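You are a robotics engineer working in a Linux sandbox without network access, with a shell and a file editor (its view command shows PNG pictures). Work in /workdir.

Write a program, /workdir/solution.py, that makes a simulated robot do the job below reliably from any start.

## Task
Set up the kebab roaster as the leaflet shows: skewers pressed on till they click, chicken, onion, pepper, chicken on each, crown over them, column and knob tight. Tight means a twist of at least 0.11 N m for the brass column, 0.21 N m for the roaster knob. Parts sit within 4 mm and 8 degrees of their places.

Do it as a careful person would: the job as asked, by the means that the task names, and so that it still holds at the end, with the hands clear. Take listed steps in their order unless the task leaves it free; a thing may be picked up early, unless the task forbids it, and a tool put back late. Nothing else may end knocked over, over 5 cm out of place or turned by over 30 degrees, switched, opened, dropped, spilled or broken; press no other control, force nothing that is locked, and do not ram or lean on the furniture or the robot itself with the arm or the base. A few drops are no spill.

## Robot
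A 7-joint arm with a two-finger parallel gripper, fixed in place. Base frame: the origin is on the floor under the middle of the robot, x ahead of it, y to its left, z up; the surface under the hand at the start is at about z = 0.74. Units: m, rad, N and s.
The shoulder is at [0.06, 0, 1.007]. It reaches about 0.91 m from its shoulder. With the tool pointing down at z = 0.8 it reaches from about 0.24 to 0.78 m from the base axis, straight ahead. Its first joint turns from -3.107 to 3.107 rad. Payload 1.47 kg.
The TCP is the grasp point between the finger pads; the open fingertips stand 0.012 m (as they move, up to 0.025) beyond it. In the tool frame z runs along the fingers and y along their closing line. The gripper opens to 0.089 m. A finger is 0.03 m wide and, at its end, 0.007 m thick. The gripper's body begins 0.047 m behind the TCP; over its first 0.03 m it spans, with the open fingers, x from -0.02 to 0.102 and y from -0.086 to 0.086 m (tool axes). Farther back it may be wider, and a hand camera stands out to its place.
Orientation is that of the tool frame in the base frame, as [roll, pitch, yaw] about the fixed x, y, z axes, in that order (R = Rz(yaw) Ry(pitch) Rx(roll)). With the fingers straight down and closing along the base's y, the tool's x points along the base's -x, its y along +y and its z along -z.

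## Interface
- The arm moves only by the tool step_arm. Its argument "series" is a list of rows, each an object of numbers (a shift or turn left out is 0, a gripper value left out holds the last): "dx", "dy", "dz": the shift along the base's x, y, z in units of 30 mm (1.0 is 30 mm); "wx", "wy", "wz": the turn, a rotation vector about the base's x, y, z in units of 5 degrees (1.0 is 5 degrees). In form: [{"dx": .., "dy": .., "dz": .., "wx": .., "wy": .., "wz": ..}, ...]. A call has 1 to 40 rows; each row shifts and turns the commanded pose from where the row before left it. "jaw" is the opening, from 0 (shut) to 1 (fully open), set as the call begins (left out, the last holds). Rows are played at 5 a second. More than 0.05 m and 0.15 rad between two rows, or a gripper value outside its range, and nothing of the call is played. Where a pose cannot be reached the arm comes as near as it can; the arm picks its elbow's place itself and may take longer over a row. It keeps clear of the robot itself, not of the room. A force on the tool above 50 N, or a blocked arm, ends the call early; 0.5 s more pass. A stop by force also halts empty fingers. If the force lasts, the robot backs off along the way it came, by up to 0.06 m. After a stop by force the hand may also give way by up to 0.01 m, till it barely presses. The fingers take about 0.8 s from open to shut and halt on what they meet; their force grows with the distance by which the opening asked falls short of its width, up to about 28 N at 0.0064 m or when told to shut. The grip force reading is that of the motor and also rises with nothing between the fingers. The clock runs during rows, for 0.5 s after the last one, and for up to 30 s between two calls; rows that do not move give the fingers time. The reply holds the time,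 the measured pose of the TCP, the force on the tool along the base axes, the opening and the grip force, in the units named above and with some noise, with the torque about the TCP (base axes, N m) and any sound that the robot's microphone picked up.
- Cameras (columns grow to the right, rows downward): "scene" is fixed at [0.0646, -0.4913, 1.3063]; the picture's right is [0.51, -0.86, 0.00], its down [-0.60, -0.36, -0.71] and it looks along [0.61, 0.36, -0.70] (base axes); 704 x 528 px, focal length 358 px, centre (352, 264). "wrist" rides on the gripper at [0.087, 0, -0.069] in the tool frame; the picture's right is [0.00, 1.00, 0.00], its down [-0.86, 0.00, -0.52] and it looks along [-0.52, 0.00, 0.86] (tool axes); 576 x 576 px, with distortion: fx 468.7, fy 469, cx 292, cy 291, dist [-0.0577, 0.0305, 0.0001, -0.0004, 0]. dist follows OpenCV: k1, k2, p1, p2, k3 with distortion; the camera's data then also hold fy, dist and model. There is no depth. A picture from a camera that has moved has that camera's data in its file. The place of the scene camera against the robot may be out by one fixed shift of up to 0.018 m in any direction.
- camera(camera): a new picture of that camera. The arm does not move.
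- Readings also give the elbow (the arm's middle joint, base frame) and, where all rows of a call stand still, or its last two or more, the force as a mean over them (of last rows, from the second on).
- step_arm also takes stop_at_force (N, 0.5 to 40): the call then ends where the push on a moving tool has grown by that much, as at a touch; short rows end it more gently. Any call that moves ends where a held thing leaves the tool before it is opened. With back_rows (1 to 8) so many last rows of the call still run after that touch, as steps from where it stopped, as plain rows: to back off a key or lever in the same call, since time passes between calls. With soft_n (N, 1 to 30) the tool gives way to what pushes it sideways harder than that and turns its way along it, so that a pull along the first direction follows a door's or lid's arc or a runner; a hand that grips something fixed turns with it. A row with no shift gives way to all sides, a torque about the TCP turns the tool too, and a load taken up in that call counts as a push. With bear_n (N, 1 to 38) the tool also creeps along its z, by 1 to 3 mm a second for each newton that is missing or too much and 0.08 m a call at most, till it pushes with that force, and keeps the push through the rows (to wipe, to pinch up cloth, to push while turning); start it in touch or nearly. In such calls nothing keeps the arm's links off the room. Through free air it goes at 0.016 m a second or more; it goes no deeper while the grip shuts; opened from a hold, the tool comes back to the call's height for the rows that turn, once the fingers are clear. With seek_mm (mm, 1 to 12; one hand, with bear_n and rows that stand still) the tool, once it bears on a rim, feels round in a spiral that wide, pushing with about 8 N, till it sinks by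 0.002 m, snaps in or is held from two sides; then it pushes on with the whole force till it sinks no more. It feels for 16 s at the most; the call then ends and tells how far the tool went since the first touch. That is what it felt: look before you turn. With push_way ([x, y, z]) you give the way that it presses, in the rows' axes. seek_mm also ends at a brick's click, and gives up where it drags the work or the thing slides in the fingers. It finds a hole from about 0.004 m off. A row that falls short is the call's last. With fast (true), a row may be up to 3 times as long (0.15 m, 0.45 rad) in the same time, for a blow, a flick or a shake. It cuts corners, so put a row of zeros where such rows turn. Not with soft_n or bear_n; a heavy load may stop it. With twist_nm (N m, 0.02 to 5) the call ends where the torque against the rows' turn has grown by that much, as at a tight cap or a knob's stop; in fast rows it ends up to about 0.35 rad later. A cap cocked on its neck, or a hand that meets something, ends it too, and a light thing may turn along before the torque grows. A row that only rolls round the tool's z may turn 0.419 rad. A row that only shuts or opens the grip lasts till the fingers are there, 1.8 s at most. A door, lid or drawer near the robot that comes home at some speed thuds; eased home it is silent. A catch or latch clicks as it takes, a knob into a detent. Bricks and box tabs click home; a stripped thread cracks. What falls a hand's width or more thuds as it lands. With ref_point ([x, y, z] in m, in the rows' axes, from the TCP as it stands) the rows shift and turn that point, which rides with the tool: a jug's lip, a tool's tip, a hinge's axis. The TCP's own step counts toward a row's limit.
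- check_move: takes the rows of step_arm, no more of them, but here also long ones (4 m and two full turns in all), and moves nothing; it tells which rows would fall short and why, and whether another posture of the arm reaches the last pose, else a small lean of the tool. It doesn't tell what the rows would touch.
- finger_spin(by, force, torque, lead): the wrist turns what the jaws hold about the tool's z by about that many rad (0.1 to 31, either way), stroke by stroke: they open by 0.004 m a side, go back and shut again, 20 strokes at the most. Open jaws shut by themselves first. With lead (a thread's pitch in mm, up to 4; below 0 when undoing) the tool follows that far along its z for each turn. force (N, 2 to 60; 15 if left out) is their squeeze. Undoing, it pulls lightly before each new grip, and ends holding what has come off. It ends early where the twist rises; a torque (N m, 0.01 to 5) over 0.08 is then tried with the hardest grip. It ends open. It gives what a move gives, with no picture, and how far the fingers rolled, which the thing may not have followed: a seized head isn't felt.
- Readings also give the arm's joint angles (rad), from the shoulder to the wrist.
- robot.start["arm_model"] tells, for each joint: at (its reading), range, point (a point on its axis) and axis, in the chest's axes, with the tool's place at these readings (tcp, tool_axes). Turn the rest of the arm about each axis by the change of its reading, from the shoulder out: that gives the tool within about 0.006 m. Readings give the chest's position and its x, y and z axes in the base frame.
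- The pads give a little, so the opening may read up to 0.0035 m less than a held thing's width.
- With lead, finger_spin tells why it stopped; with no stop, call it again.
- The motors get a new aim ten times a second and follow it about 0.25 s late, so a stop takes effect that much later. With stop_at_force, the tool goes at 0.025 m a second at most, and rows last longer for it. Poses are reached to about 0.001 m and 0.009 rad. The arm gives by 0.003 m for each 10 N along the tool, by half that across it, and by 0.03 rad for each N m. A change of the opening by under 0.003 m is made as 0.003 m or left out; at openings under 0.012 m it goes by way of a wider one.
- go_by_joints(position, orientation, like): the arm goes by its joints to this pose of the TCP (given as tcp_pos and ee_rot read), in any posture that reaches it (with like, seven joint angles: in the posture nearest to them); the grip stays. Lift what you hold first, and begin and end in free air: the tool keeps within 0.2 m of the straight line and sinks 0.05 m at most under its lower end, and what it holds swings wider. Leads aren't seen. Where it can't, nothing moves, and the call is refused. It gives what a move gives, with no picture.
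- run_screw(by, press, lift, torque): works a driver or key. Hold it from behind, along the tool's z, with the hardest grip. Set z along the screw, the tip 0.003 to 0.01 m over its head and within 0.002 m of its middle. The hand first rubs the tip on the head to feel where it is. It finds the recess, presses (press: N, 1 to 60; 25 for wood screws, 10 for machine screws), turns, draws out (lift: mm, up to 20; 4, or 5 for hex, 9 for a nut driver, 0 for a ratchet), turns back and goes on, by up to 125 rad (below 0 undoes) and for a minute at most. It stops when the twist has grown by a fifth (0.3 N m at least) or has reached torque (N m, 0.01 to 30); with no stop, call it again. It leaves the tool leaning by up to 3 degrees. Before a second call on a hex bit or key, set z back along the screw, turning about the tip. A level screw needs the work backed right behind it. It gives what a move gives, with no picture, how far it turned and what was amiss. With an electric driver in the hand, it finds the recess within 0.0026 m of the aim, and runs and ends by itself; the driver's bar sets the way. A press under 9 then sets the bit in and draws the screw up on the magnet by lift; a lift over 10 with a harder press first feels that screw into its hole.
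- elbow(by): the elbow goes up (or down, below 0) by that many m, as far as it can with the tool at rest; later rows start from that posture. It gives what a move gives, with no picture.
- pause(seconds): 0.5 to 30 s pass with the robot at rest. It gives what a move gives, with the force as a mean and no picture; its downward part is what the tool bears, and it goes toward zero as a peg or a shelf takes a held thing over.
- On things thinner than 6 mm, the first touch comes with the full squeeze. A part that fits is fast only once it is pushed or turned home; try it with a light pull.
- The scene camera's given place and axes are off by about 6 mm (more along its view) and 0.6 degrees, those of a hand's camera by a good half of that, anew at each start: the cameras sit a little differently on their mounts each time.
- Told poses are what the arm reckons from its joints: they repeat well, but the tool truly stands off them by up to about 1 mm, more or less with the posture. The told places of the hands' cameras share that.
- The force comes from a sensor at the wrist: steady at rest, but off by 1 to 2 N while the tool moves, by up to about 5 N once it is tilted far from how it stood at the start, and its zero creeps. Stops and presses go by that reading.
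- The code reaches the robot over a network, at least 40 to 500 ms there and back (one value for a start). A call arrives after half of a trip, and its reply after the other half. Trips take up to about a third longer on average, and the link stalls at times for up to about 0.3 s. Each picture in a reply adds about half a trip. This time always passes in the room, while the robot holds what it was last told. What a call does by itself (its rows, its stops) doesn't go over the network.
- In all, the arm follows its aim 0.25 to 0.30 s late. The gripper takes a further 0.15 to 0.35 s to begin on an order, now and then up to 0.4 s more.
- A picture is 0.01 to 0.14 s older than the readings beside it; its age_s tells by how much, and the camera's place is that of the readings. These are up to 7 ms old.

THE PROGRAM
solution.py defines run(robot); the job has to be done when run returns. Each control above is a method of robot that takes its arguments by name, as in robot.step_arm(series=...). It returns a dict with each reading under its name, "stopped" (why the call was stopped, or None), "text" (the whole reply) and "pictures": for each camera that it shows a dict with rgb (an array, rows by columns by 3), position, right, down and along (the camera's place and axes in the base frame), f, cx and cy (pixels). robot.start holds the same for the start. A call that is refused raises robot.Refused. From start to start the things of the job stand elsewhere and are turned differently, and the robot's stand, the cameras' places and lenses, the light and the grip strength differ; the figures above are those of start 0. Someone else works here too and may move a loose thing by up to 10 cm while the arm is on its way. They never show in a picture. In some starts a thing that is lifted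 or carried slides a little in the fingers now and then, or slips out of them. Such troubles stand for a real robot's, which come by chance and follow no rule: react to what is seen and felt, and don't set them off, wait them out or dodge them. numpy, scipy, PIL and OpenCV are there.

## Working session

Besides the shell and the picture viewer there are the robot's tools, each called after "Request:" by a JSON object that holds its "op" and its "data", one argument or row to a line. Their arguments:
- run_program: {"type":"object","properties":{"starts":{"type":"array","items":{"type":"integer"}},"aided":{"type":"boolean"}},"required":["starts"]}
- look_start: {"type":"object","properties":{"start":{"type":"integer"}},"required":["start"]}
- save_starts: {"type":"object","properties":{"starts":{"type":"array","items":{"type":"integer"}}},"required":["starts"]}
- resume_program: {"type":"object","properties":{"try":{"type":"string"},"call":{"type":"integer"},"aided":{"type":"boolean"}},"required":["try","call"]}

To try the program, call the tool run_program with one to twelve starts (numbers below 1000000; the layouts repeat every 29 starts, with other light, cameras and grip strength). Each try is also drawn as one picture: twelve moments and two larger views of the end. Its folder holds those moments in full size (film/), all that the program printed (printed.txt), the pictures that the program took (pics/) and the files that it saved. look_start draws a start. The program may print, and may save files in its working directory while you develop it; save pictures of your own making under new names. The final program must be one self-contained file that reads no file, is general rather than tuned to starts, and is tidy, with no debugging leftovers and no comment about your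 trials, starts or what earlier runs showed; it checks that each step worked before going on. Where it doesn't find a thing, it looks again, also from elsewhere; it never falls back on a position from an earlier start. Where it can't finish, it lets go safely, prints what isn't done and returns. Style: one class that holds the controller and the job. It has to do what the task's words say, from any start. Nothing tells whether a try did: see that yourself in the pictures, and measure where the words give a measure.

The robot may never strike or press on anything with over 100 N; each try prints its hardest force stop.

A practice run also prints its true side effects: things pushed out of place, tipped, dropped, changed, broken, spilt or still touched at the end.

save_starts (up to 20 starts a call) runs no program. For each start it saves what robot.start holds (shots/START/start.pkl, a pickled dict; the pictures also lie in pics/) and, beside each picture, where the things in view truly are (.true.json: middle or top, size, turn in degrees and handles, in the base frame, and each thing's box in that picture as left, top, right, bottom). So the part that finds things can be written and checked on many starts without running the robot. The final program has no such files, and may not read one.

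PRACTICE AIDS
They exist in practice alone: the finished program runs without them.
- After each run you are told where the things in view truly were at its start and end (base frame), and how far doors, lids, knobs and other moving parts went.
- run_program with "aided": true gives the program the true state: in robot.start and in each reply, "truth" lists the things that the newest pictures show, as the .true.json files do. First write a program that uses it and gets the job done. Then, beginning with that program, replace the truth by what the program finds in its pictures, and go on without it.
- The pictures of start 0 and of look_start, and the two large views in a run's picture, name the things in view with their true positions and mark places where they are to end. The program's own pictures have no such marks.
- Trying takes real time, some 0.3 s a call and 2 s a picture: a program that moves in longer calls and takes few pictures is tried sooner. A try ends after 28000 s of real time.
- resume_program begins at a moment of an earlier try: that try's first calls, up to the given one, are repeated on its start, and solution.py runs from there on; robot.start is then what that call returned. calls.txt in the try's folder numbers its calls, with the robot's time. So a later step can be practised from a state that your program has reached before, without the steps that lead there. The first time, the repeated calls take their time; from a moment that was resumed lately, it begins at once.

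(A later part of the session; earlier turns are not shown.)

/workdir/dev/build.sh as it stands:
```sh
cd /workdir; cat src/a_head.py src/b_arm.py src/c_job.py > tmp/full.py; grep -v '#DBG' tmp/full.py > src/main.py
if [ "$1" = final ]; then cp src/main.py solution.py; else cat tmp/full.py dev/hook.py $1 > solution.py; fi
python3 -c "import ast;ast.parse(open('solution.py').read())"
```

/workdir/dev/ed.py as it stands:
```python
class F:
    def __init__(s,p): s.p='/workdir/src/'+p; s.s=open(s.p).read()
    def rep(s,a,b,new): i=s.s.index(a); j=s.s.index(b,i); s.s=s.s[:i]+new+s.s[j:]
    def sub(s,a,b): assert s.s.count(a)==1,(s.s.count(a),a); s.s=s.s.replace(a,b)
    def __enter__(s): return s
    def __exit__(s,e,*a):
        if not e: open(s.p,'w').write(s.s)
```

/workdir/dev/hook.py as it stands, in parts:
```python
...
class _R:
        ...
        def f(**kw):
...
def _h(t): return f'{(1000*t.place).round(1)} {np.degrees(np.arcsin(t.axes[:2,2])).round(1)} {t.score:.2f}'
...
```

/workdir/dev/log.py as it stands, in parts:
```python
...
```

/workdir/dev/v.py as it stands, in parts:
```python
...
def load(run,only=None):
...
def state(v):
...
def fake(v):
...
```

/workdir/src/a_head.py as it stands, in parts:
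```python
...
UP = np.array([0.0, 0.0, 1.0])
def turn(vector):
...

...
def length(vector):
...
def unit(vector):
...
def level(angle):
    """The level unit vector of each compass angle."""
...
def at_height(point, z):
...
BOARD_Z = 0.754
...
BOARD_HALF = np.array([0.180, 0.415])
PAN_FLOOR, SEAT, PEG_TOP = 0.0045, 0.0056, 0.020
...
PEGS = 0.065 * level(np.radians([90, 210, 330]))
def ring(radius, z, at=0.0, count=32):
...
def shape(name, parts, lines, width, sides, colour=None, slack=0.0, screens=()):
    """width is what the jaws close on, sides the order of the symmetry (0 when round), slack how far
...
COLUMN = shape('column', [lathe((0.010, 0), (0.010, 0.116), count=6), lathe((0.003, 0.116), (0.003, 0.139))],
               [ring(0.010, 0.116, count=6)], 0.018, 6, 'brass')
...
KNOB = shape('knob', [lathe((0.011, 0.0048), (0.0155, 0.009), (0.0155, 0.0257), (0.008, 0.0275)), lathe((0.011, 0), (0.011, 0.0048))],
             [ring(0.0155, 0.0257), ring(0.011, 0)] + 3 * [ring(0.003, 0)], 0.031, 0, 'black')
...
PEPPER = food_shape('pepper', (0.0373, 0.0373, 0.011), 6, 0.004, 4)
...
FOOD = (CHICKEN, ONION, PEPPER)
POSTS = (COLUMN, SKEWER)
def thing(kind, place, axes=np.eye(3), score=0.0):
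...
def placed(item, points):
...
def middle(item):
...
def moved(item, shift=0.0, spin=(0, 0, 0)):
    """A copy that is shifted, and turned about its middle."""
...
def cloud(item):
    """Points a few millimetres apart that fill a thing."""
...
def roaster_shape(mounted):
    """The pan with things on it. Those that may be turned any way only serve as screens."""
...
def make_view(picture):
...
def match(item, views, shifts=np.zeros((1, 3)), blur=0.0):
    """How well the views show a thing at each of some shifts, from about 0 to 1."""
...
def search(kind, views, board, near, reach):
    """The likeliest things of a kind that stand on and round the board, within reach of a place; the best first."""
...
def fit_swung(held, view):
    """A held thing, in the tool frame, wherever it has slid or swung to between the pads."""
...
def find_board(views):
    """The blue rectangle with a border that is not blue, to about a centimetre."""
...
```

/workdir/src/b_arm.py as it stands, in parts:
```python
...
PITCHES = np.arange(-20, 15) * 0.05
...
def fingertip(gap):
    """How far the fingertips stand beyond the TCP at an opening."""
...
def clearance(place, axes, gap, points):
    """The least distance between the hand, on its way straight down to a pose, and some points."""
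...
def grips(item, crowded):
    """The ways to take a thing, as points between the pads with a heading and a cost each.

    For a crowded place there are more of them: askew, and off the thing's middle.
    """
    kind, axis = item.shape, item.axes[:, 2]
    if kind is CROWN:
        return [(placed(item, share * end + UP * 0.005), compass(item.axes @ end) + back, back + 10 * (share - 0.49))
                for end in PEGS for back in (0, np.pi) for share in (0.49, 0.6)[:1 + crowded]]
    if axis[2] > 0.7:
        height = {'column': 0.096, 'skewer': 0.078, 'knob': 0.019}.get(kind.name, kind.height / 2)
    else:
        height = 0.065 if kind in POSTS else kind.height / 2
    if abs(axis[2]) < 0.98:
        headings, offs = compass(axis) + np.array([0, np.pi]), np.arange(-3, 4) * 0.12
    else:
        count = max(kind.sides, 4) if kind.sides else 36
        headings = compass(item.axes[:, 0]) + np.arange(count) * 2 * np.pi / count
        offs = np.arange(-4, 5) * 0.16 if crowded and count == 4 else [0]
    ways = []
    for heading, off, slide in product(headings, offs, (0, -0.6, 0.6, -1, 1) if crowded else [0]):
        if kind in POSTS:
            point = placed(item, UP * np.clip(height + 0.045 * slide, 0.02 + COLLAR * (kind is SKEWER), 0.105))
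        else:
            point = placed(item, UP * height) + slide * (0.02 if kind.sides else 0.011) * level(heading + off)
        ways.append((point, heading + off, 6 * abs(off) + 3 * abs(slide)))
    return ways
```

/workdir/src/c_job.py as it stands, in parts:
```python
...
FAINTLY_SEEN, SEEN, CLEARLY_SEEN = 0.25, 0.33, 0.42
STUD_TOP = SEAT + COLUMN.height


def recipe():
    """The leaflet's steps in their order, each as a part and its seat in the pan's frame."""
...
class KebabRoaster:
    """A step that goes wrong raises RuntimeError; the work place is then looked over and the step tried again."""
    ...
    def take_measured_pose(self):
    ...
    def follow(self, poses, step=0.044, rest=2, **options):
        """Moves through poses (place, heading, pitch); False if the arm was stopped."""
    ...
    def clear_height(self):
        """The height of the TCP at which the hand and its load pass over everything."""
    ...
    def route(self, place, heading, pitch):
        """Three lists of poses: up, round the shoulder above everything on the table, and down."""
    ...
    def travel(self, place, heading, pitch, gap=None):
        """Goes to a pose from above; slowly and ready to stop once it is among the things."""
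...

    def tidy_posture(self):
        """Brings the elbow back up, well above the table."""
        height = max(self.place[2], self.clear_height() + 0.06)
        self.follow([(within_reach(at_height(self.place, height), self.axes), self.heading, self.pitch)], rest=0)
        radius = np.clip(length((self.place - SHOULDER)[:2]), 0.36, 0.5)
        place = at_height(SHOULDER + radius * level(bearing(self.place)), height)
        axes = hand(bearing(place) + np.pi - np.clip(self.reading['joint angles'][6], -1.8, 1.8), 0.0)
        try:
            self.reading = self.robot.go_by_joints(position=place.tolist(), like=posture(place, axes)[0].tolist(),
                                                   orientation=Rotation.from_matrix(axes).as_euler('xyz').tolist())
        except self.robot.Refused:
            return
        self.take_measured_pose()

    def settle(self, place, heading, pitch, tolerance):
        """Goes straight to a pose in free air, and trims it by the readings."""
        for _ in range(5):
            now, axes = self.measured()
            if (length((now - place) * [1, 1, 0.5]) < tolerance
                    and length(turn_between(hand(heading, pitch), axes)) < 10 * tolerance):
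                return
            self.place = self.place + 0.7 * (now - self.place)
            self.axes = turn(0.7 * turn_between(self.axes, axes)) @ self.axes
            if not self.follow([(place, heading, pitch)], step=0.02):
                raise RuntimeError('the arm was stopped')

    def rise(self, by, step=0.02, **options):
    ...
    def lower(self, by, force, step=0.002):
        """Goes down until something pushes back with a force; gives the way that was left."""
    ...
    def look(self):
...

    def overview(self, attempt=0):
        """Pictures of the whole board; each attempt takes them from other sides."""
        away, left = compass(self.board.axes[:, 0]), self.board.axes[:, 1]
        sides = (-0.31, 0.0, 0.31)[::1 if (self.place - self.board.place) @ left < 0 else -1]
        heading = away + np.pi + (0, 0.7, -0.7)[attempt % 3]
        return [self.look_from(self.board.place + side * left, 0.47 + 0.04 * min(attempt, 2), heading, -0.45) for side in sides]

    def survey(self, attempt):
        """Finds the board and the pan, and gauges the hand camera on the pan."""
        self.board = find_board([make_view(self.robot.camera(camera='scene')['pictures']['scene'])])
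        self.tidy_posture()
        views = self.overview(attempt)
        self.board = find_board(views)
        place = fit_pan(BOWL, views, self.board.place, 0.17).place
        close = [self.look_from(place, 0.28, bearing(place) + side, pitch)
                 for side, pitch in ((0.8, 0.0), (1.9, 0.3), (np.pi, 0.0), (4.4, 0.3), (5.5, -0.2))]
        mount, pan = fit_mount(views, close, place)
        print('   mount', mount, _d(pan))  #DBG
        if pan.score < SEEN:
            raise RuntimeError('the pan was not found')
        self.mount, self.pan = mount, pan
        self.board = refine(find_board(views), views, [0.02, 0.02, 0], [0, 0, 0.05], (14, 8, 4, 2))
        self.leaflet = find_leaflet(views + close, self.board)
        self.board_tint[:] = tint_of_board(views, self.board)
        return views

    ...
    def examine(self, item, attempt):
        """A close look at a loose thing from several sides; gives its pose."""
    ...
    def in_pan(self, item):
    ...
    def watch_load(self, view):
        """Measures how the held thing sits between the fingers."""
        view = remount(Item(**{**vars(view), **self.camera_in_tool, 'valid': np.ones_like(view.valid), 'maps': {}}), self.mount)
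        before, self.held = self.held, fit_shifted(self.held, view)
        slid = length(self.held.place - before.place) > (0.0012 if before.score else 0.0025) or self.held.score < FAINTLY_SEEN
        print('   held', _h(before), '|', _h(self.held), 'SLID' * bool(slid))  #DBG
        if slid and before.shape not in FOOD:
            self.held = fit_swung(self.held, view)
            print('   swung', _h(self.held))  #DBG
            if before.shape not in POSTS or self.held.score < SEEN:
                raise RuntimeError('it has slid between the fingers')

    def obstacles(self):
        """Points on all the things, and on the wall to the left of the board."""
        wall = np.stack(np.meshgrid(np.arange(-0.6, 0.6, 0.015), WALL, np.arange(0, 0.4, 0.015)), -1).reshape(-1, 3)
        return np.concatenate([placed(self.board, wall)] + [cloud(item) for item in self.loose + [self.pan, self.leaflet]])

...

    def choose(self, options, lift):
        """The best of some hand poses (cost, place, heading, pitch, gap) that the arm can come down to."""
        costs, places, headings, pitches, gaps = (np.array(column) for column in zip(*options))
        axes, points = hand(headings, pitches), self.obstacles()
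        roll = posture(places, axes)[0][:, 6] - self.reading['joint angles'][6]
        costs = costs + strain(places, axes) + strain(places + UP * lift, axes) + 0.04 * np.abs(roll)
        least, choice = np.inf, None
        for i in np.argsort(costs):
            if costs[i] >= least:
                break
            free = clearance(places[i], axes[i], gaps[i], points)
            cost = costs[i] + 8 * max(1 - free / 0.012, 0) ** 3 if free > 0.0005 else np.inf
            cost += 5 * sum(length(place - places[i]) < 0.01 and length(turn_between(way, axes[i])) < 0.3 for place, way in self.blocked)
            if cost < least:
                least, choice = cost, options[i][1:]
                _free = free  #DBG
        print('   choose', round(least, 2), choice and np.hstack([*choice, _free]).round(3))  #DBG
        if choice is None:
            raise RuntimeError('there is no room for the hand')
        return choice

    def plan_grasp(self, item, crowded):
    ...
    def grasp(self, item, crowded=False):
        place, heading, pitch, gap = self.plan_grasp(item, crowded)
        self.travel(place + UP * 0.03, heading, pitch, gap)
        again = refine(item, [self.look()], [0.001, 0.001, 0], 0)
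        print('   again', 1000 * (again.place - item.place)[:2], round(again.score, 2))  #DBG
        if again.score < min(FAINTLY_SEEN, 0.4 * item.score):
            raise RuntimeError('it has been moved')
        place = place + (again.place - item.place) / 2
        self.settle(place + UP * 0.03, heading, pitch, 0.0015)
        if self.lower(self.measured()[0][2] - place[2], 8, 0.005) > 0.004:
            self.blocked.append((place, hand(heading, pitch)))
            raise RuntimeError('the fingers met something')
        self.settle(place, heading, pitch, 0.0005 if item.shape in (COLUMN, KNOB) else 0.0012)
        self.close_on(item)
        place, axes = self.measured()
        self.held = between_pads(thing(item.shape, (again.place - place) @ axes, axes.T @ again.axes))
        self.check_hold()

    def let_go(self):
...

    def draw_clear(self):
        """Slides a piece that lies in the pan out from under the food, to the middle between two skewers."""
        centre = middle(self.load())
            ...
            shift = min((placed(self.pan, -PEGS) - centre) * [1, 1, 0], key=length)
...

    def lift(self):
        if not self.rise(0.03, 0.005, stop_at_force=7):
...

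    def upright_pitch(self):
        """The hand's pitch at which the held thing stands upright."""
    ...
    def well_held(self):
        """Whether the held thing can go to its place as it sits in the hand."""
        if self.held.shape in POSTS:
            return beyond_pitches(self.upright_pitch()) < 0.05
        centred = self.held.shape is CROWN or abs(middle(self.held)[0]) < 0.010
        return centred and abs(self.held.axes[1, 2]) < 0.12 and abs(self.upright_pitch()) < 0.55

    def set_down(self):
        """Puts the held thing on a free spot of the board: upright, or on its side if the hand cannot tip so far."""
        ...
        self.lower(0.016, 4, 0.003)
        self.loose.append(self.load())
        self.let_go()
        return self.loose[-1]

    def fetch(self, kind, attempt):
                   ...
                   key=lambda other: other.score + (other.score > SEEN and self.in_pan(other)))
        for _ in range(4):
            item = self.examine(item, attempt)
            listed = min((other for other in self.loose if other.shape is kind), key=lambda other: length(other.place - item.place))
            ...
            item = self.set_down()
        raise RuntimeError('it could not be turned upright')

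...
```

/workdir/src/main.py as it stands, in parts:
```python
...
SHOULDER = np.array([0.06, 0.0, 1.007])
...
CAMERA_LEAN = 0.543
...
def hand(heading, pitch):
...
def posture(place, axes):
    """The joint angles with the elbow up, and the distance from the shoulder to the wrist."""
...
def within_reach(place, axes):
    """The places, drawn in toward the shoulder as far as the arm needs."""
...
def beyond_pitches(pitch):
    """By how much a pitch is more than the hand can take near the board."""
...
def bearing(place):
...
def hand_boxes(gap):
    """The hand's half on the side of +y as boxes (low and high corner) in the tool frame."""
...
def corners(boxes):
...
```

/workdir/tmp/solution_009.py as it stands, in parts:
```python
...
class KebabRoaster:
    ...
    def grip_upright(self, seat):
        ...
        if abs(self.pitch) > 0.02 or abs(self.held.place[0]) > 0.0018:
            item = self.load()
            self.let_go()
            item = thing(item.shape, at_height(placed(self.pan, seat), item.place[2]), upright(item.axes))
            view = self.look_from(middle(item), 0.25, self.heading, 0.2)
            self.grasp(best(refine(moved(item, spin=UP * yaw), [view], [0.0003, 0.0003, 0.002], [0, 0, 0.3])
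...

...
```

View /workdir/tmp/a.png

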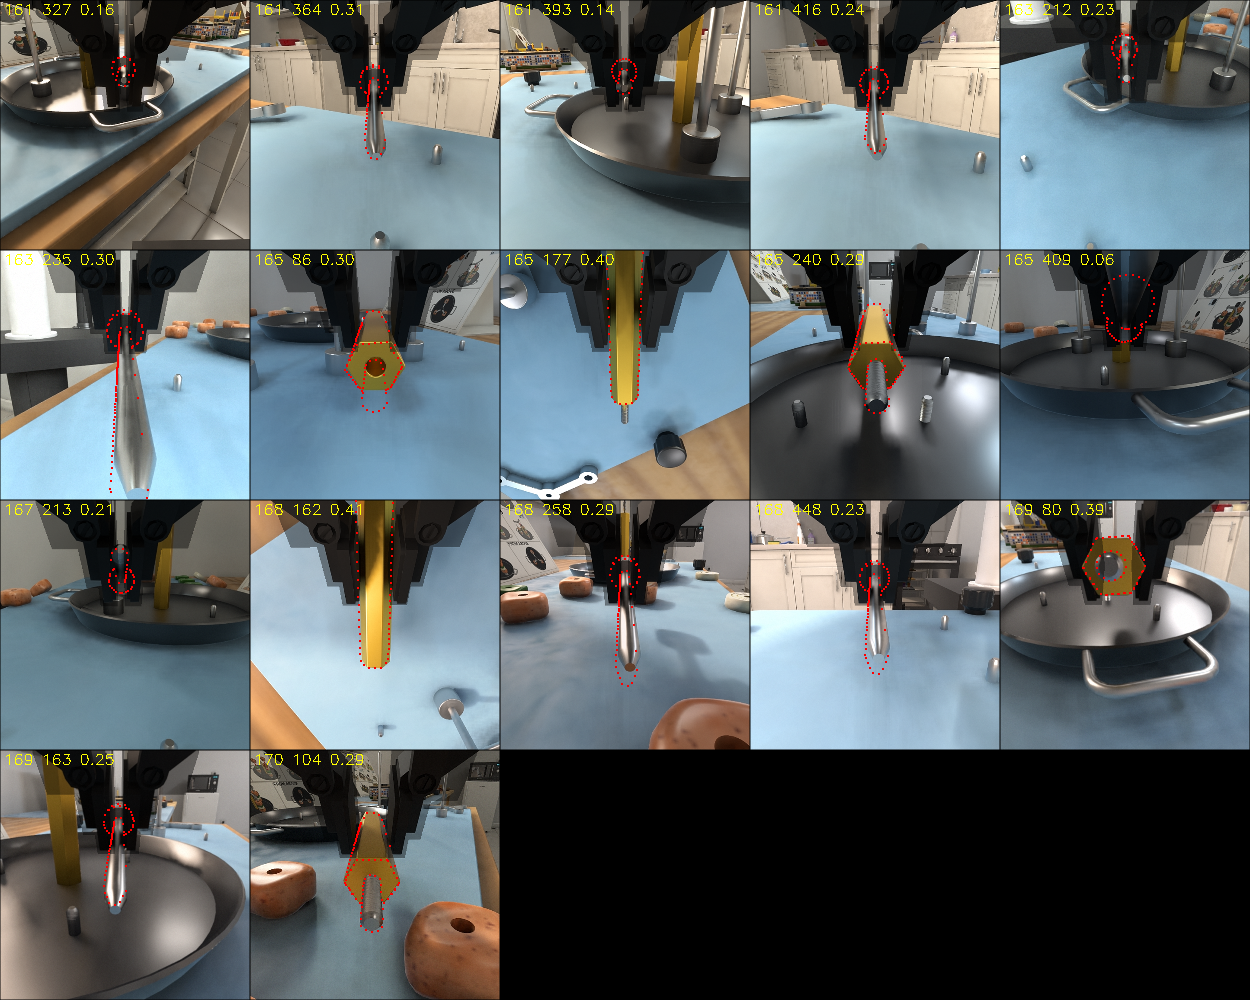

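```bash
cd /workdir/dev && cat > e.py <<'E'
from ed import F
with F('c_job.py') as f:
    f.sub("            return beyond_pitches(self.upright_pitch()) < 0.05\n","            return -0.5 < self.upright_pitch() < 0.75\n")
    f.rep("            self.held = fit_swung(self.held, view)","    def obstacles",'''            swung = fit_swung(self.held, view)
            print('   swung', _h(swung))  #DBG
            self.held = swung if swung.score > SEEN else before
            if before.shape not in POSTS or self.held is before:
                raise RuntimeError('it has slid between the fingers')

''')
E
python3 e.py; sh build.sh; cd ..; f() { python3 dev/log.py $1 $2 $3 | grep -v -e '^  pan' -e 'stock [ck][rn]' -e CONFIRM | cut -c1-170; }; f 016_start163 378 530; f 016_start169 447 530 | grep -v stock; f 016_start170 647 715 | grep -v stock
```

```text
#378 line_up<slide_on jaw=1.0|[.5088,.395,.9635]|mF[.56,-.63,-.3]|T[.07,.06,.01]|gap.0889|gf.0|heard: thud
Setback with the onion: it is not between the fingers.
  stock pepper 3 [.82 .78 .72 .27 .25]
  stock chicken 3 [.73 .55 .3 .28 .23]
  stock onion 3 [.82 .75 .5 .16 .14]
  examine moved 1 onion [.4948 .5371 .754 ] yaw 5 tilt .0 s .84 | onion [.495 .5369 .753 ] yaw 2 tilt .8 s .86
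  choose .7 [.495 .537 .779 3.232 .  .059 .016]
  again [ .8186 -.006 ] .69
#401 rise<lower stop_at_force=8|[.4949,.538,.779]|F[.3,-.5,.1]|T[.08,.05,.0]|gap.06|gf.1
#402 set_gap<close_on jaw=.428|[.4949,.538,.7791]|mF[.43,-.39,.08]|T[.06,.06,.01]|gap.0414|gf10.2
#403 rise<lift stop_at_force=7|[.4947,.5379,.8091]|F[.2,-.4,-.3]|T[.05,.04,.0]|gap.0414|gf10.4
  held [ .8 . 25.1] [-.3 -.4] .00 | [ .5 .1 24.7] [-.3 -.4] .53
  choose 1.07 [.509 .396 .854 3.84 .005 .057 .006]
  held [ .5 .1 24.7] [-.3 -.4] .53 | [ .6 .1 24.8] [-.3 -.5] .42
#408 rise<lower stop_at_force=4|[.5092,.3963,.8949]|F[.5,-.2,-.4]|T[.02,.08,.01]|gap.0414|gf10.3
#409 rise<lower stop_at_force=7|[.5096,.3966,.8539]|F[.4,-.1,-.5]|T[.0,.06,.0]|gap.0414|gf10.4
#410 set_gap<let_go jaw=.625|[.5095,.3966,.8536]|mF[.57,-.32,-.31]|T[.03,.09,.01]|gap.0559|gf.0
#411 rise<let_go|[.5096,.3968,.8837]|F[.4,-.1,-.6]|T[.03,.08,.01]|gap.0559|gf.0
STEP onion [-.0563 -.0325 .0444] real 1991
  examine moved 1 onion [.1279 .4824 .754 ] yaw -0 tilt .0 s .83 | onion [.1279 .4822 .7535] yaw -3 tilt .2 s .84
  choose .75 [.128 .482 .779 3.141 .  .059 .01 ]
  again [ .9569 -.0327] .71
#420 rise<lower stop_at_force=8|[.1285,.4819,.7797]|F[.8,-.1,-.3]|T[.02,.13,.0]|gap.06|gf.1
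#421 set_gap<close_on jaw=.428|[.1285,.4819,.7799]|mF[.54,-.6,-.16]|T[.06,.1,.01]|gap.041|gf10.0
#422 rise<lift stop_at_force=7|[.1283,.4822,.81]|F[.5,-.4,-.6]|T[.05,.09,.0]|gap.041|gf9.7
  held [ .4 . 25.9] [-.1 -. ] .00 | [ .1 .1 25.6] [-.1 -. ] .54
  choose 1.18 [.4  .367 .854 5.934 .002 .057 .006]
  held [ .1 .1 25.6] [-.1 -. ] .54 | [ .1 .1 25.6] [-.1 -. ] .56
#427 rise<lower stop_at_force=4|[.3993,.3667,.9106]|F[-2.2,-.5,-.4]|T[.02,.15,-.01]|gap.041|gf10.3|STOP@11
#428 rise<lower stop_at_force=7|[.3994,.367,.8967]|F[-2.2,-.3,.5]|T[.05,.11,.0]|gap.041|gf10.0
#429 rise<lower stop_at_force=7|[.4001,.3665,.8531]|F[.1,.0,-.5]|T[.02,.07,.01]|gap.0407|gf8.6
#430 set_gap<let_go jaw=.617|[.4001,.3665,.8531]|mF[.44,-.06,-.32]|T[.0,.11,.01]|gap.0551|gf.0
#431 rise<let_go|[.4001,.3667,.8837]|F[.4,.0,-.3]|T[-.01,.07,.01]|gap.0551|gf.1
STEP onion [ .0563 -.0325 .0444] real 2099
  examine moved 6 onion [.4811 .4299 .754 ] yaw 0 tilt .0 s .54 | onion [.484 .4264 .7588] yaw 2 tilt 3.0 s .66
  choose 6.35 [ .484 .427 .785 1.953 -.05  .052 .002]
  again [-.2149 -.2108] .34
#440 rise<lower stop_at_force=8|[.4876,.4286,.7993]|F[.3,-1.0,1.7]|T[.03,.07,-.01]|gap.0521|gf.1|STOP@6
Setback with the onion: the fingers met something.
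#441 rise<free_hand|[.4872,.428,.8288]|F[.5,-.3,-.4]|T[.03,.09,.0]|gap.0521|gf.2
  stock pepper 3 [.82 .79 .72 .21 .17]
  stock chicken 3 [.71 .58 .26 .19 .18]
  stock onion 1 [.36 .13 .12]
  examine moved 11 onion [.4831 .4254 .754 ] yaw 7 tilt .0 s .60 | onion [.4844 .4262 .7585] yaw 3 tilt 3.1 s .68
  choose 6.29 [ .484 .427 .785 2.504 -.05  .051 .002]
  again [-.6261 .3747] .27
#456 rise<lower stop_at_force=8|[.4856,.4302,.7996]|F[-.5,-.8,2.2]|T[.11,-.01,.01]|gap.0521|gf.3|STOP@6
Setback with the onion: the fingers met something.
#457 rise<free_hand|[.4852,.4303,.8294]|F[.3,-.5,-.5]|T[.06,.06,.0]|gap.0521|gf.0
  stock pepper 3 [.82 .81 .75 .3 .27]
  stock chicken 3 [.79 .52 .29 .23 .19]
  stock onion 1 [.61 .17 .1 ]
  examine moved 7 onion [.482 .4263 .754 ] yaw -1 tilt .0 s .59 | onion [.4838 .4265 .7584] yaw 2 tilt 1.3 s .70
  choose 7.33 [.481 .428 .787 5.613 .25 .052 .002]
  again [-.888  .1994] .49
#474 rise<lower stop_at_force=8|[.4826,.4292,.8023]|F[-.3,-.2,2.4]|T[.1,.1,.01]|gap.0521|gf.2|STOP@6
Setback with the onion: the fingers met something.
#475 rise<free_hand|[.4818,.4279,.8309]|F[.1,-.1,-.4]|T[.01,.03,.0]|gap.0521|gf.0
  stock pepper 3 [.82 .81 .72 .27 .27]
  stock chicken 3 [.68 .61 .29 .18 .18]
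  stock onion 1 [.6 .13 .11]
  examine moved 8 onion [.4824 .4253 .754 ] yaw -0 tilt .0 s .57 | onion [.4841 .4264 .7585] yaw 1 tilt 2.3 s .69
  choose 7.59 [ .49  .42  .786 2.294 -.15  .059 .003]
  again [.1372 .06 ] .15
Setback with the onion: it has been moved.
#490 rise<free_hand|[.49,.4181,.8444]|F[.8,-.2,-.9]|T[.01,.12,-.01]|gap.06|gf.1
  stock pepper 3 [.82 .8 .76 .31 .21]
  stock chicken 3 [.77 .59 .27 .27 .18]
  stock onion 1 [.43 .1 .1 ]
  examine moved 3 onion [.4832 .4248 .754 ] yaw -4 tilt .0 s .58 | onion [.4841 .4263 .7585] yaw 3 tilt 2.6 s .69
  choose 7.76 [ .489 .419 .786 2.141 -.15  .06  .003]
  again [-1.1808 .3677] .2
Setback with the onion: it has been moved.
#507 rise<free_hand|[.4882,.4187,.8462]|F[.1,.1,-.5]|T[-.02,.02,.0]|gap.06|gf.1
  stock pepper 3 [.82 .81 .75 .3 .27]
  stock chicken 3 [.77 .52 .3 .18 .14]
  stock onion 1 [.65 .12 .09]
  examine moved 8 onion [.482 .4263 .754 ] yaw -1 tilt .0 s .61 | onion [.4838 .4265 .7583] yaw 2 tilt .9 s .70
  choose 8.01 [.485 .424 .787 5.273 .3  .06 .002]
  again [-.3871 .4566] .48
#522 rise<lower stop_at_force=8|[.4856,.4249,.8017]|F[-.9,-.3,1.2]|T[-.06,-.03,-.01]|gap.06|gf.0|STOP@6
Setback with the onion: the fingers met something.
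#523 rise<free_hand|[.4849,.4237,.8309]|F[-.3,-.2,-.4]|T[-.01,-.04,.02]|gap.06|gf.1
  stock pepper 3 [.82 .81 .72 .27 .26]
  stock chicken 3 [.67 .59 .29 .21 .16]
  stock onion 1 [.6 .12 .1 ]
#447 line_up<slide_on jaw=1.0|[.3276,.356,.9643]|mF[.62,-1.35,-.36]|T[.14,.08,.04]|gap.0883|gf.0
Setback with the onion: it is not between the fingers.
  examine moved 5 onion [.3354 .3995 .754 ] yaw 2 tilt .0 s .52 | onion [.3306 .4023 .77 ] yaw 4 tilt 31.8 s .89
  choose inf None
Setback with the onion: there is no room for the hand.
  examine moved 5 onion [.3343 .397 .754 ] yaw 3 tilt .0 s .44 | onion [.3307 .4023 .7701] yaw -0 tilt 32.0 s .88
  choose inf None
Setback with the onion: there is no room for the hand.
  examine moved 4 onion [.3355 .3982 .754 ] yaw 1 tilt .0 s .44 | onion [.3307 .4024 .7701] yaw -5 tilt 32.0 s .88
  choose 9.0 [ .333 .4  .788 -.831 .   .051 .001]
  again [.4654 .176 ] .72
#496 rise<lower stop_at_force=8|[.3334,.3999,.7997]|F[.5,-.9,.6]|T[.01,.15,.01]|gap.0515|gf.4|STOP@7
Setback with the onion: the fingers met something.
#497 rise<free_hand|[.3329,.3996,.8299]|F[.7,-.2,-.5]|T[.03,.12,-.01]|gap.0515|gf.0
  examine moved 3 onion [.3356 .3998 .754 ] yaw -3 tilt .0 s .52 | onion [.3308 .4023 .7698] yaw -4 tilt 31.7 s .89
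  choose 17.3 [ .336 .394 .787 -1.051 .   .052 .001]
  again [.4367 .1344] .73
#512 rise<lower stop_at_force=8|[.3364,.3941,.7996]|F[1.0,-.2,.2]|T[.04,.14,-.01]|gap.0524|gf.3|STOP@6
Setback with the onion: the fingers met something.
#513 rise<free_hand|[.3357,.3934,.8298]|F[.8,-.2,-.5]|T[.05,.15,-.02]|gap.0524|gf.1
  examine moved 5 onion [.3344 .3967 .754 ] yaw 1 tilt .0 s .42 | onion [.3304 .4021 .7703] yaw -5 tilt 31.9 s .86
  choose 22.07 [ .336 .394 .788 -1.03  .   .052 .001]
  again [.3236 .2107] .73
#528 rise<lower stop_at_force=8|[.3361,.3942,.7997]|F[1.2,-.5,.7]|T[.02,.21,-.01]|gap.0524|gf.1|STOP@6
Setback with the onion: the fingers met something.
#529 rise<free_hand|[.3356,.3937,.8299]|F[1.0,-.1,-.5]|T[.05,.17,-.03]|gap.0524|gf.1
#647 line_up<slide_on jaw=1.0|[.6211,.0584,.964]|mF[.13,.14,-.11]|T[-.02,.05,-.02]|gap.089|gf.0|heard: thud
Setback with the pepper: it is not between the fingers.
  examine moved 1 pepper [.6464 .0868 .754 ] yaw 26 tilt .0 s .61 | pepper [.6449 .0881 .7592] yaw 24 tilt 6.4 s .71
  choose 12.17 [.658 .111 .788 4.189 .55 .055 .004]
  again [.1683 .5651] .43
#670 rise<lower stop_at_force=8|[.6582,.1107,.7877]|F[.2,.6,.9]|T[.01,-.03,-.01]|gap.0547|gf.0
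#671 set_gap<close_on jaw=.428|[.6582,.1107,.7877]|mF[.19,.39,1.08]|T[.04,-.02,-.03]|gap.0381|gf.1
#672 set_gap<close_on jaw=.393|[.6582,.1107,.7879]|mF[.11,.45,1.38]|T[.05,-.02,-.03]|gap.0349|gf.1
#673 set_gap<close_on jaw=.359|[.6584,.1109,.7881]|mF[.09,.59,2.12]|T[.02,-.05,-.01]|gap.032|gf.0
Setback with the pepper: it is not between the fingers.
#674 rise<free_hand|[.6583,.1109,.8179]|F[-.1,.3,.8]|T[.03,-.05,-.01]|gap.032|gf.1
  examine moved 1 pepper [.6435 .0888 .754 ] yaw 26 tilt .0 s .62 | pepper [.644 .0893 .7587] yaw 17 tilt 8.6 s .74
  choose 12.53 [.658 .108 .787 4.087 .3  .054 .003]
  again [-.1651 -.0941] .47
#691 rise<lower stop_at_force=8|[.658,.1082,.7865]|F[.1,.3,.5]|T[.0,-.02,-.02]|gap.0547|gf.2
#692 set_gap<close_on jaw=.428|[.6585,.1084,.7884]|mF[.25,.11,1.78]|T[-.07,-.02,-.02]|gap.0381|gf.7
#693 set_gap<close_on jaw=.393|[.6584,.1085,.7883]|mF[.79,.48,3.57]|T[-.05,-.02,.0]|gap.0381|gf7.1
#694 draw_clear<fetch stop_at_force=4|[.6611,.114,.7879]|F[-.1,.3,.8]|T[.0,-.04,-.01]|gap.0352|gf.0|stopped in row 4: the held thing left the tool; the commanded pose is 
Setback with the pepper: it is not between the fingers.
#695 rise<free_hand|[.6612,.1145,.818]|F[-.1,.4,.2]|T[-.03,-.04,-.01]|gap.0352|gf.0
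  examine moved 1 pepper [.6439 .0881 .754 ] yaw 12 tilt .0 s .59 | pepper [.6424 .0908 .7589] yaw 16 tilt 7.2 s .68
  choose 12.45 [.657 .109 .787 4.061 .3  .063 .003]
  again [-.0474 .4338] .49
#710 rise<lower stop_at_force=8|[.6572,.1097,.7872]|F[.3,.8,.6]|T[-.05,.0,-.01]|gap.0627|gf.1
#711 set_gap<close_on jaw=.428|[.6581,.1097,.7884]|mF[.02,.81,1.51]|T[-.11,.01,-.01]|gap.0381|gf.5
#712 set_gap<close_on jaw=.393|[.6584,.1103,.7898]|mF[-.16,.9,3.71]|T[-.09,.07,-.03]|gap.0323|gf3.0
#713 set_gap<close_on jaw=.359|[.6583,.1103,.7896]|mF[.77,1.02,4.63]|T[-.05,.06,-.05]|gap.0323|gf2.1
Setback with the pepper: it is not between the fingers.
#714 rise<free_hand|[.6577,.1097,.8179]|F[-.3,.4,.6]|T[-.01,-.07,-.01]|gap.0317|gf.2
```

```bash
cd /workdir/dev && cat > t.py <<'E'
from v import *
import os
for r in sorted(glob.glob('/workdir/runs/01[1-6]*')):
    step=None; pick=None
    for l in open(r+'/printed.txt'):
        if l.startswith('STEP'): step=l.split()[1]
        m=re.match(r'#(\d+) (\S+).* t([\d.]+)\|\[(.*?)\]',l)
        if not m: continue
        p=np.array(m[4].split(','),float)
        if 'jaw=' in l and ('close_on' in m[2] or 'set_gap<grasp' in m[2]): pick=(p,float(m[3]))
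        if 'left the tool' in l: print(os.path.basename(r),m[1],step,m[2][:28],re.search(r'series=\d+',l)[0],re.search(r'row \d+',l)[0],'dt %.1f'%(float(m[3])-pick[1]),'dxy %.3f dz %.3f'%(length((p-pick[0])[:2]),(p-pick[0])[2]))
for r,n,p,h,pt,g in [('016_start163',438,[.4876,.4286,.7993],1.953,-.05,.052),('016_start163',454,[.4856,.4302,.7996],2.504,-.05,.052),('016_start163',472,[.4826,.4292,.8023],5.613,.25,.052),('016_start163',520,[.4856,.4249,.8017],5.273,.3,.06),('016_start169',494,[.3334,.3999,.7997],-.831,0,.0515),('016_start169',510,[.3364,.3941,.7996],-1.051,0,.052)]:
    s=state(load(r,range(n-8,n+3))[-1]); C=np.array(p)+corners(hand_boxes(g)[:1]).reshape(-1,3)[1::2]@hand(h,pt).T
    R=length((C-s.pan.place)[:,:2]); i=R.argmax(); print(r,R[i].round(4),C[i,2].round(4))
E
python3 t.py
```

```text
011_start104 405 pepper rise<free_hand<mount_part series=2 row 2 dt 1.3 dxy 0.000 dz 0.029
011_start87 284 pepper travel<line_up<slide_on series=20 row 10 dt 5.3 dxy 0.094 dz 0.184
011_start87 442 crown travel<line_up<slide_on series=18 row 8 dt 5.0 dxy 0.108 dz 0.184
011_start91 374 chicken travel<line_up<slide_on series=35 row 13 dt 7.3 dxy 0.132 dz 0.187
011_start93 267 onion travel<line_up<slide_on series=39 row 4 dt 4.2 dxy 0.013 dz 0.129
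014_start124 107 None travel<set_down<_run series=17 row 14 dt 5.7 dxy 0.217 dz 0.068
015_start146 215 onion travel<line_up<slide_on series=30 row 13 dt 5.6 dxy 0.095 dz 0.184
015_start154 58 skewer travel<line_up<slide_on series=19 row 8 dt 4.2 dxy 0.083 dz 0.166
015_start156 249 onion rise<lift<fetch series=6 row 6 dt 1.8 dxy 0.001 dz 0.031
015_start156 454 crown rise<lift<fetch series=6 row 6 dt 1.7 dxy 0.000 dz 0.030
015_start158 38 column travel<line_up<slide_on series=15 row 4 dt 3.7 dxy 0.036 dz 0.155
016_start161 94 skewer travel<line_up series=29 row 5 dt 3.8 dxy 0.002 dz 0.165
016_start169 145 skewer travel<set_down series=23 row 7 dt 3.8 dxy 0.003 dz 0.242
016_start170 84 column rise<lift<fetch series=6 row 6 dt 2.3 dxy 0.001 dz 0.030
016_start170 694 pepper draw_clear<fetch<mount_part series=4 row 4 dt 1.4 dxy 0.006 dz -0.000
016_start163 0.1152 0.7763
016_start163 0.119 0.7766
016_start163 0.1151 0.777
016_start163 0.1124 0.7774
016_start169 0.1155 0.7774
016_start169 0.1153 0.7773
```

```bash
cd /workdir/dev; cat > e.py <<'E'
from ed import F
with F('b_arm.py') as f:
    f.sub("slide * (0.02 if kind.sides else 0.011) * level","slide * 0.007 * level")
with F('c_job.py') as f:
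    f.sub("STUD_TOP = SEAT + COLUMN.height\n","STUD_TOP = SEAT + COLUMN.height\nBAYS = -0.076 * unit(PEGS)  # the places in the pan that leave the most room for the fingers\n")
    f.sub("        return np.concatenate([placed(self.board, wall)] + [cloud(item) for item in self.loose + [self.pan, self.leaflet]])",
"""        rim = np.concatenate([ring(0.111, 0.023, count=120), ring(0.107, 0.013, count=120)])
        things = [cloud(item) for item in self.loose + [self.pan, self.leaflet]]
        return np.concatenate([placed(self.board, wall), placed(self.pan, rim), *things])""")
    f.sub('''    def choose(self, options, lift):
        """The best of some hand poses (cost, place, heading, pitch, gap) that the arm can come down to."""''','''    def choose(self, options, lift, sweep=(0,)):
        """The best of some hand poses (cost, place, heading, pitch, gap) that the arm can come down to.

        sweep lists the shifts from there at which the hand needs room.
        """''')
    f.sub("axes, points = hand(headings, pitches), self.obstacles()","axes, points = hand(headings, pitches), np.concatenate([self.obstacles() - shift for shift in sweep])")
    f.sub("""        if again.score < min(FAINTLY_SEEN, 0.4 * item.score):
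            raise RuntimeError('it has been moved')
""","""        if again.score < min(FAINTLY_SEEN, 0.4 * item.score):
            if not self.in_pan(item):
                raise RuntimeError('it has been moved')
            again = item  # the roaster may hide it
""")
    f.rep("    def draw_clear(self):","    def lift(self):",'''    def way_to_bay(self, item):
        return min((placed(self.pan, BAYS) - middle(item)) * [1, 1, 0], key=length)

    def drag(self, item, shift):
        """Slides a thing along under the shut fingertips."""
        top = at_height(middle(item), placed(item, item.shape.points)[:, 2].max())
        options = []
        for heading, pitch, ahead in product(np.radians(np.arange(0, 360, 15)), PITCHES[::2], (0, 0.008)):
            axes = hand(heading, pitch)
            lowest = [0.015 * np.sign(pitch.round(3)), 0, fingertip(0)]
            options.append((pitch ** 2 + 50 * ahead, top + ahead * unit(shift) - axes @ lowest, heading, pitch, 0.0))
        place, heading, pitch, gap = self.choose(options, 0.03, np.linspace(0, shift, 3))
        self.travel(place + UP * 0.008, heading, pitch, gap)
        self.lower(0.02, 3)
        self.follow([(self.place + shift, heading, pitch)], step=0.003, rest=0, bear_n=4, push_way=[0, 0, -1])
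        self.take_measured_pose()
        self.rise(0.03)
        return moved(item, shift)

''')
    f.sub("        self.loose.append(self.load())\n        self.let_go()\n        return self.loose[-1]\n","        item = self.load()\n        self.let_go()\n        return item\n")
    f.rep("        for _ in range(4):\n            item = self.examine","        raise RuntimeError('it could not be turned upright')",'''        drags = 2 * (kind in (*FOOD, KNOB))
        for _ in range(6):
            item = self.examine(item, attempt)
            listed = min((other for other in self.loose if other.shape is kind), key=lambda other: length(middle(other) - middle(item)))
            self.loose = [other for other in self.loose if other is not listed]
            if drags and self.in_pan(item) and length(self.way_to_bay(item)) > 0.008:
                item, drags = self.drag(item, self.way_to_bay(item)), drags - 1
            else:
                self.grasp(item, crowded=attempt > 0)
                self.lift()
                if self.well_held():
                    return self.watch_load(self.look())
                item = self.set_down()
            self.loose.append(item)
''')
E
python3 e.py; sh build.sh; cat sc_drop.py nospin.py sc_knob.py; cat > t.py <<'E'
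from v import *
print(hand(0,0.3)@np.array([0.015,0,0]))
import io,contextlib
class Stop(Exception): pass
for r,n,kind in [('016_start170',range(660,669),PEPPER)]:
    k=fake(load(r,n)[-1]); k.loose=[i for i in k.loose if not k.in_pan(i)]; k.blocked=[]
    k.mounted=[thing(a,b) for a,b in recipe()[:15]]; k.pan.shape=roaster_shape(k.mounted)
    def tr(*a): raise Stop(a)
    k.travel=tr
    for kind in FOOD:
        ok=[]
        for bay in BAYS:
            for yaw in (0,.4,.8,1.2):
                it=thing(kind,placed(k.pan,bay+UP*PAN_FLOOR),turn(UP*yaw))
                try: p,h,pt,g=k.plan_grasp(it,True); ok.append(int(1000*clearance(p,hand(h,pt),g,k.obstacles())))
                except RuntimeError: ok.append(None)
        print(kind.name,ok)
    for rad in (.032,.05,.07,.085):
        ok=[]
        for a in (25,40,60,85,145,200,275):
            it=thing(PEPPER,placed(k.pan,rad*level(np.radians(90+a))+UP*PAN_FLOOR))
            if length(placed(k.pan,PEGS)-it.place).min()<.031: ok.append('-'); continue
            try: k.drag(it,k.way_to_bay(it))
            except Stop as s: p,h,pt,g=s.args[0]; ok.append((round(float(pt),1),int(1000*clearance(p,hand(h,pt),g,k.obstacles()))))
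            except RuntimeError: ok.append(None)
        print(rad,ok)
E
time python3 t.py
```

```text
_P = {'column': 1, 'skewer': 1, 'chicken': .4, 'onion': .5, 'pepper': .5, 'crown': 1, 'knob': 1}
_SPAN = (0.1, 0.95)
_t0 = KebabRoaster.travel; _done = set(); _rng = []
def _travel(self, place, heading, pitch, gap=None):
    n = len(self.mounted)
    if _s._getframe(1).f_code.co_name == 'line_up' and n not in _done:
        _done.add(n)
        if not _rng: _rng.append(np.random.default_rng(int(abs(self.mount[0]) * 1e9)))
        if _rng[0].random() < _P.get(self.held.shape.name, 0):
            R = self.route(place, heading, pitch)
            way = np.cumsum(length(np.diff([self.place] + [r[0] for r in R], axis=0)))
            lo = .55 if self.held.shape in FOOD else _SPAN[0]
            i = max(int(np.searchsorted(way, way[-1] * _rng[0].uniform(lo, _SPAN[1]))) - 1, 0)
            print('DROP', self.held.shape.name, i, len(R))
            self.follow(R[:i]); self.follow(R[i:i + 4], jaw=1.0)
    return _t0(self, place, heading, pitch, gap)
_travel.__code__ = _travel.__code__.replace(co_name='w')
KebabRoaster.travel = _travel
_s0 = KebabRoaster.screw_tight
def _sk(self, torque):
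    if torque == COLUMN_TORQUE: return _s0(self, torque)
    self.let_go(); self.seen_at(KNOB, recipe()[-1][1], 0.02); raise KeyError('knob left unscrewed to save time')
KebabRoaster.screw_tight = _sk
def _run(self):
    for attempt in range(5):
        try:
            if attempt: self.free_hand()
            self.take_stock(attempt); self.fetch(KNOB, attempt); print('FETCHED', _h(self.held)); self.examine(self.set_down(), 0); break
        except RuntimeError as e: print('Setback', e)
KebabRoaster.run = _run
[-0.0143  0.     -0.0044]
chicken [6, 7, 6, 6, 7, 7, 7, 6, 8, 7, 7, 8]
onion [7, 7, 7, 7, 9, 7, 8, 8, 7, 9, 9, 8]
pepper [6, 7, 6, 5, 8, 8, 8, 6, 8, 7, 8, 8]
0.032 [None, None, None, None, None, None, (-1.0, 7)]
0.05 ['-', (0.6, 5), (0.6, 9), (-0.9, 1), '-', None, (-0.9, 5)]
0.07 ['-', (0.5, 6), (0.5, 14), (-0.9, 8), '-', (-0.8, 6), (-0.8, 8)]
0.085 [(-1.0, 0), (0.4, 8), (-0.1, 11), (0.7, 9), (-1.0, 3), (0.5, 3), (0.7, 9)]
real	7m49.167s
user	7m49.128s
sys	0m0.064s
```

```bash
cd /workdir/dev; cat > e.py <<'E'
from ed import F
with F('c_job.py') as f:
    f.sub("            free = clearance(places[i], axes[i], gaps[i], points)\n","""            if not clearance(places[i], axes[i], gaps[i], points[::13]):
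                continue
            free = clearance(places[i], axes[i], gaps[i], points)
""")
    f.sub("PITCHES[::2], (0, 0.008)):","PITCHES[::2], (0, 0.008, 0.014)):")
    f.sub('''    def lift(self):
        if not self.rise(0.03, 0.005, stop_at_force=7):
            self.let_go()
            raise RuntimeError('something holds it down')
''','''    def lift(self):
        if not self.rise(0.03, 0.005, stop_at_force=7):
            self.let_go()
            raise RuntimeError('something holds it down')

    def leave_edge(self):
        """Brings a load in from the table's front edge before it goes up high, where there is room."""
        inward = max(0.08 - BOARD_HALF[0] - (self.load().place - self.board.place) @ self.board.axes[:, 0], 0)
        place = self.place + inward * (self.board.axes[:, 0] + 0.5 * UP)
        points = self.obstacles()
        tall = points[points[:, 2] > placed(self.load(), self.held.shape.points)[:, 2].min() + 0.018]
        if inward and length((tall - (place + self.place) / 2)[:, :2]).min() > 0.15:
            self.follow([(at + UP * 0.025, self.heading, self.pitch) for at in (self.place, place)], step=0.025, rest=0)
''')
    f.sub("                self.lift()\n                if self.well_held","                self.lift()\n                self.leave_edge()\n                if self.well_held")
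    f.rep("        self.board = find_board([make_view(self.robot.camera(camera='scene')","        views = self.overview(attempt)\n        self.board = find_board(views)",'''        self.board = find_board([make_view(self.robot.camera(camera='scene')['pictures']['scene'])])
        self.tidy_posture()
        if self.board.score < 1:
            self.board = find_board([self.look_round(side) for side in (-0.5, 0.1, 0.7)])
''')
    f.rep("    def tidy_posture(self):","    def settle(",'''    def tidy_posture(self):
        """Brings the elbow back up, well above the table."""
        height = max(self.place[2], self.clear_height() + 0.06)
        self.follow([(within_reach(at_height(self.place, height), self.axes), self.heading, self.pitch)], rest=0)
        radius = np.clip(length((self.place - SHOULDER)[:2]), 0.36, 0.5)
        place = at_height(SHOULDER + radius * level(bearing(self.place)), height)
        self.swing_to(place, hand(bearing(place) + np.pi - np.clip(self.reading['joint angles'][6], -1.8, 1.8), 0.0))

    def swing_to(self, place, axes):
        """Goes to a pose by the joints, with the elbow up; stays where there is no way."""
        try:
            self.reading = self.robot.go_by_joints(position=place.tolist(), like=posture(place, axes)[0].tolist(),
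                                                   orientation=Rotation.from_matrix(axes).as_euler('xyz').tolist())
        except self.robot.Refused:
            return
        self.take_measured_pose()

''')
    f.sub("    def overview(self, attempt=0):",'''    def look_round(self, side):
        """A picture straight down from high up, at a bearing from the shoulder."""
        self.swing_to(at_height(SHOULDER + 0.4 * level(side), BOARD_Z + 0.42), hand(side + np.pi, -CAMERA_LEAN))
        return self.look()

    def overview(self, attempt):''')
E
python3 e.py; cat > sc_drop.py <<'E'
_P = {'column': .6, 'skewer': .5, 'chicken': .3, 'onion': .4, 'pepper': .4, 'crown': 1, 'knob': 1}
_t0 = KebabRoaster.travel; _done = set(); _rng = []
def _travel(self, place, heading, pitch, gap=None):
    n = len(self.mounted)
    if _s._getframe(1).f_code.co_name == 'line_up' and n not in _done:
        _done.add(n)
        if not _rng: _rng.append(np.random.default_rng(int(abs(self.mount[0]) * 1e9)))
        if _rng[0].random() < _P.get(self.held.shape.name, 0):
            R = sum(self.route(place, heading, pitch), [])
            way = np.cumsum(length(np.diff([self.place] + [r[0] for r in R], axis=0)))
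            at = way[-1] * _rng[0].uniform(.6, .95) if self.held.shape in FOOD else min(_rng[0].uniform(.05, .33), .9 * way[-1])
            i = max(int(np.searchsorted(way, at)) - 1, 0)
            print('DROP', self.held.shape.name, i, len(R))
            self.follow(R[:i]); self.follow(R[i:i + 2], jaw=1.0)
    return _t0(self, place, heading, pitch, gap)
_travel.__code__ = _travel.__code__.replace(co_name='w')
KebabRoaster.travel = _travel
E
sh build.sh "dev/sc_drop.py dev/nospin.py"; sed -i 's/recipe()\[:15\]/recipe()[:12]/; s/for kind in FOOD:/for kind in ():/' t.py; time timeout 500 python3 t.py
```

```text
[-0.0143  0.     -0.0044]
0.032 [(0.7, 1), (0.7, 6), (0.7, 10), (0.5, 1), None, (0.4, 3), (0.7, 8)]
0.05 ['-', (0.6, 8), (0.7, 11), (0.7, 6), '-', (0.5, 6), (0.7, 10)]
0.07 ['-', (0.4, 10), (0.3, 10), (0.6, 9), '-', (0.4, 6), (0.6, 13)]
0.085 [(-1.0, 2), (0.4, 8), (0.0, 12), (0.7, 9), (-1.0, 6), (-0.1, 9), (0.6, 12)]
real	0m29.571s
user	0m29.606s
sys	0m0.081s
```

Request:
{"op": "run_program", "data": {
  "starts": [180,183,187,190,191,192,194,196,197,200,201,202]
}}

```text
start 180: the simulator could not run this start; take another

start 183: the simulator could not run this start; take another

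start 187: the simulator could not run this start; take another

start 190: the simulator could not run this start; take another

start 191: the simulator could not run this start; take another

start 192: the simulator could not run this start; take another

start 194: the simulator could not run this start; take another

start 196: the simulator could not run this start; take another

start 197: the simulator could not run this start; take another

start 200: the simulator could not run this start; take another

start 201: the simulator could not run this start; take another

start 202: the simulator could not run this start; take another
```

```bash
cd /workdir; ls runs | tail -14; df -h /workdir /tmp | cat; du -sh runs; python3 -c "
import solution; print('imports ok')"; ps aux | grep -c python
```

```text
016_start170
016_start171
018_start180
018_start183
018_start187
018_start190
018_start191
018_start192
018_start194
018_start196
018_start197
018_start200
018_start201
018_start202
Filesystem      Size  Used Avail Use% Mounted on
/dev/vda        252G  4.0G   78G   5% /
/dev/vda        252G  4.0G   78G   5% /
2.4G	runs
imports ok
2
```

```bash
cd /workdir && ls -la runs/018_start180 | head; for d in runs/018*; do echo $d $(ls $d | wc -l) $(wc -l < $d/printed.txt); done; ls -la --time-style=full-iso solution.py runs/018*/printed.txt | cut -c25-
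```

```text
total 452
drwxr-xr-x  4 agent agent  4096 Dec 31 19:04 .
drwxr-xr-x 59 agent agent  4096 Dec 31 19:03 ..
drwxr-xr-x  2 agent agent  4096 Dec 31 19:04 .link
drwxr-xr-x  2 agent agent  4096 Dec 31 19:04 pics
-rw-r--r--  1 agent agent  2631 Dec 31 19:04 printed.txt
-rw-r--r--  1 agent agent 80115 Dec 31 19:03 solution.py
-rw-r--r--  1 agent agent 43087 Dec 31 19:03 v006.pkl
-rw-r--r--  1 agent agent 43087 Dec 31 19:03 v008.pkl
-rw-r--r--  1 agent agent 43087 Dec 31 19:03 v010.pkl
runs/018_start180 11 22
runs/018_start183 11 25
runs/018_start187 11 26
runs/018_start190 11 24
runs/018_start191 11 24
runs/018_start192 11 29
runs/018_start194 11 24
runs/018_start196 11 24
runs/018_start197 11 25
runs/018_start200 11 29
runs/018_start201 11 23
runs/018_start202 11 24
  2631 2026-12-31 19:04:46.047275669 +0000 runs/018_start180/printed.txt
  3117 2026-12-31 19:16:46.931306074 +0000 runs/018_start183/printed.txt
  2823 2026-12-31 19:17:09.183307013 +0000 runs/018_start187/printed.txt
  3082 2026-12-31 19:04:29.991274992 +0000 runs/018_start190/printed.txt
  3096 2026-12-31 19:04:08.403274081 +0000 runs/018_start191/printed.txt
  3290 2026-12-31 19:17:10.315307061 +0000 runs/018_start192/printed.txt
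  3115 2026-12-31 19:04:38.587275354 +0000 runs/018_start194/printed.txt
  3093 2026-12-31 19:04:21.523274634 +0000 runs/018_start196/printed.txt
  3135 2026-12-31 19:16:50.187306212 +0000 runs/018_start197/printed.txt
  3336 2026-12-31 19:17:06.007306879 +0000 runs/018_start200/printed.txt
  3003 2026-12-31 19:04:13.059274277 +0000 runs/018_start201/printed.txt
  3105 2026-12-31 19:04:30.079274995 +0000 runs/018_start202/printed.txt
 80115 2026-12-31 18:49:26.245222979 +0000 solution.py
```

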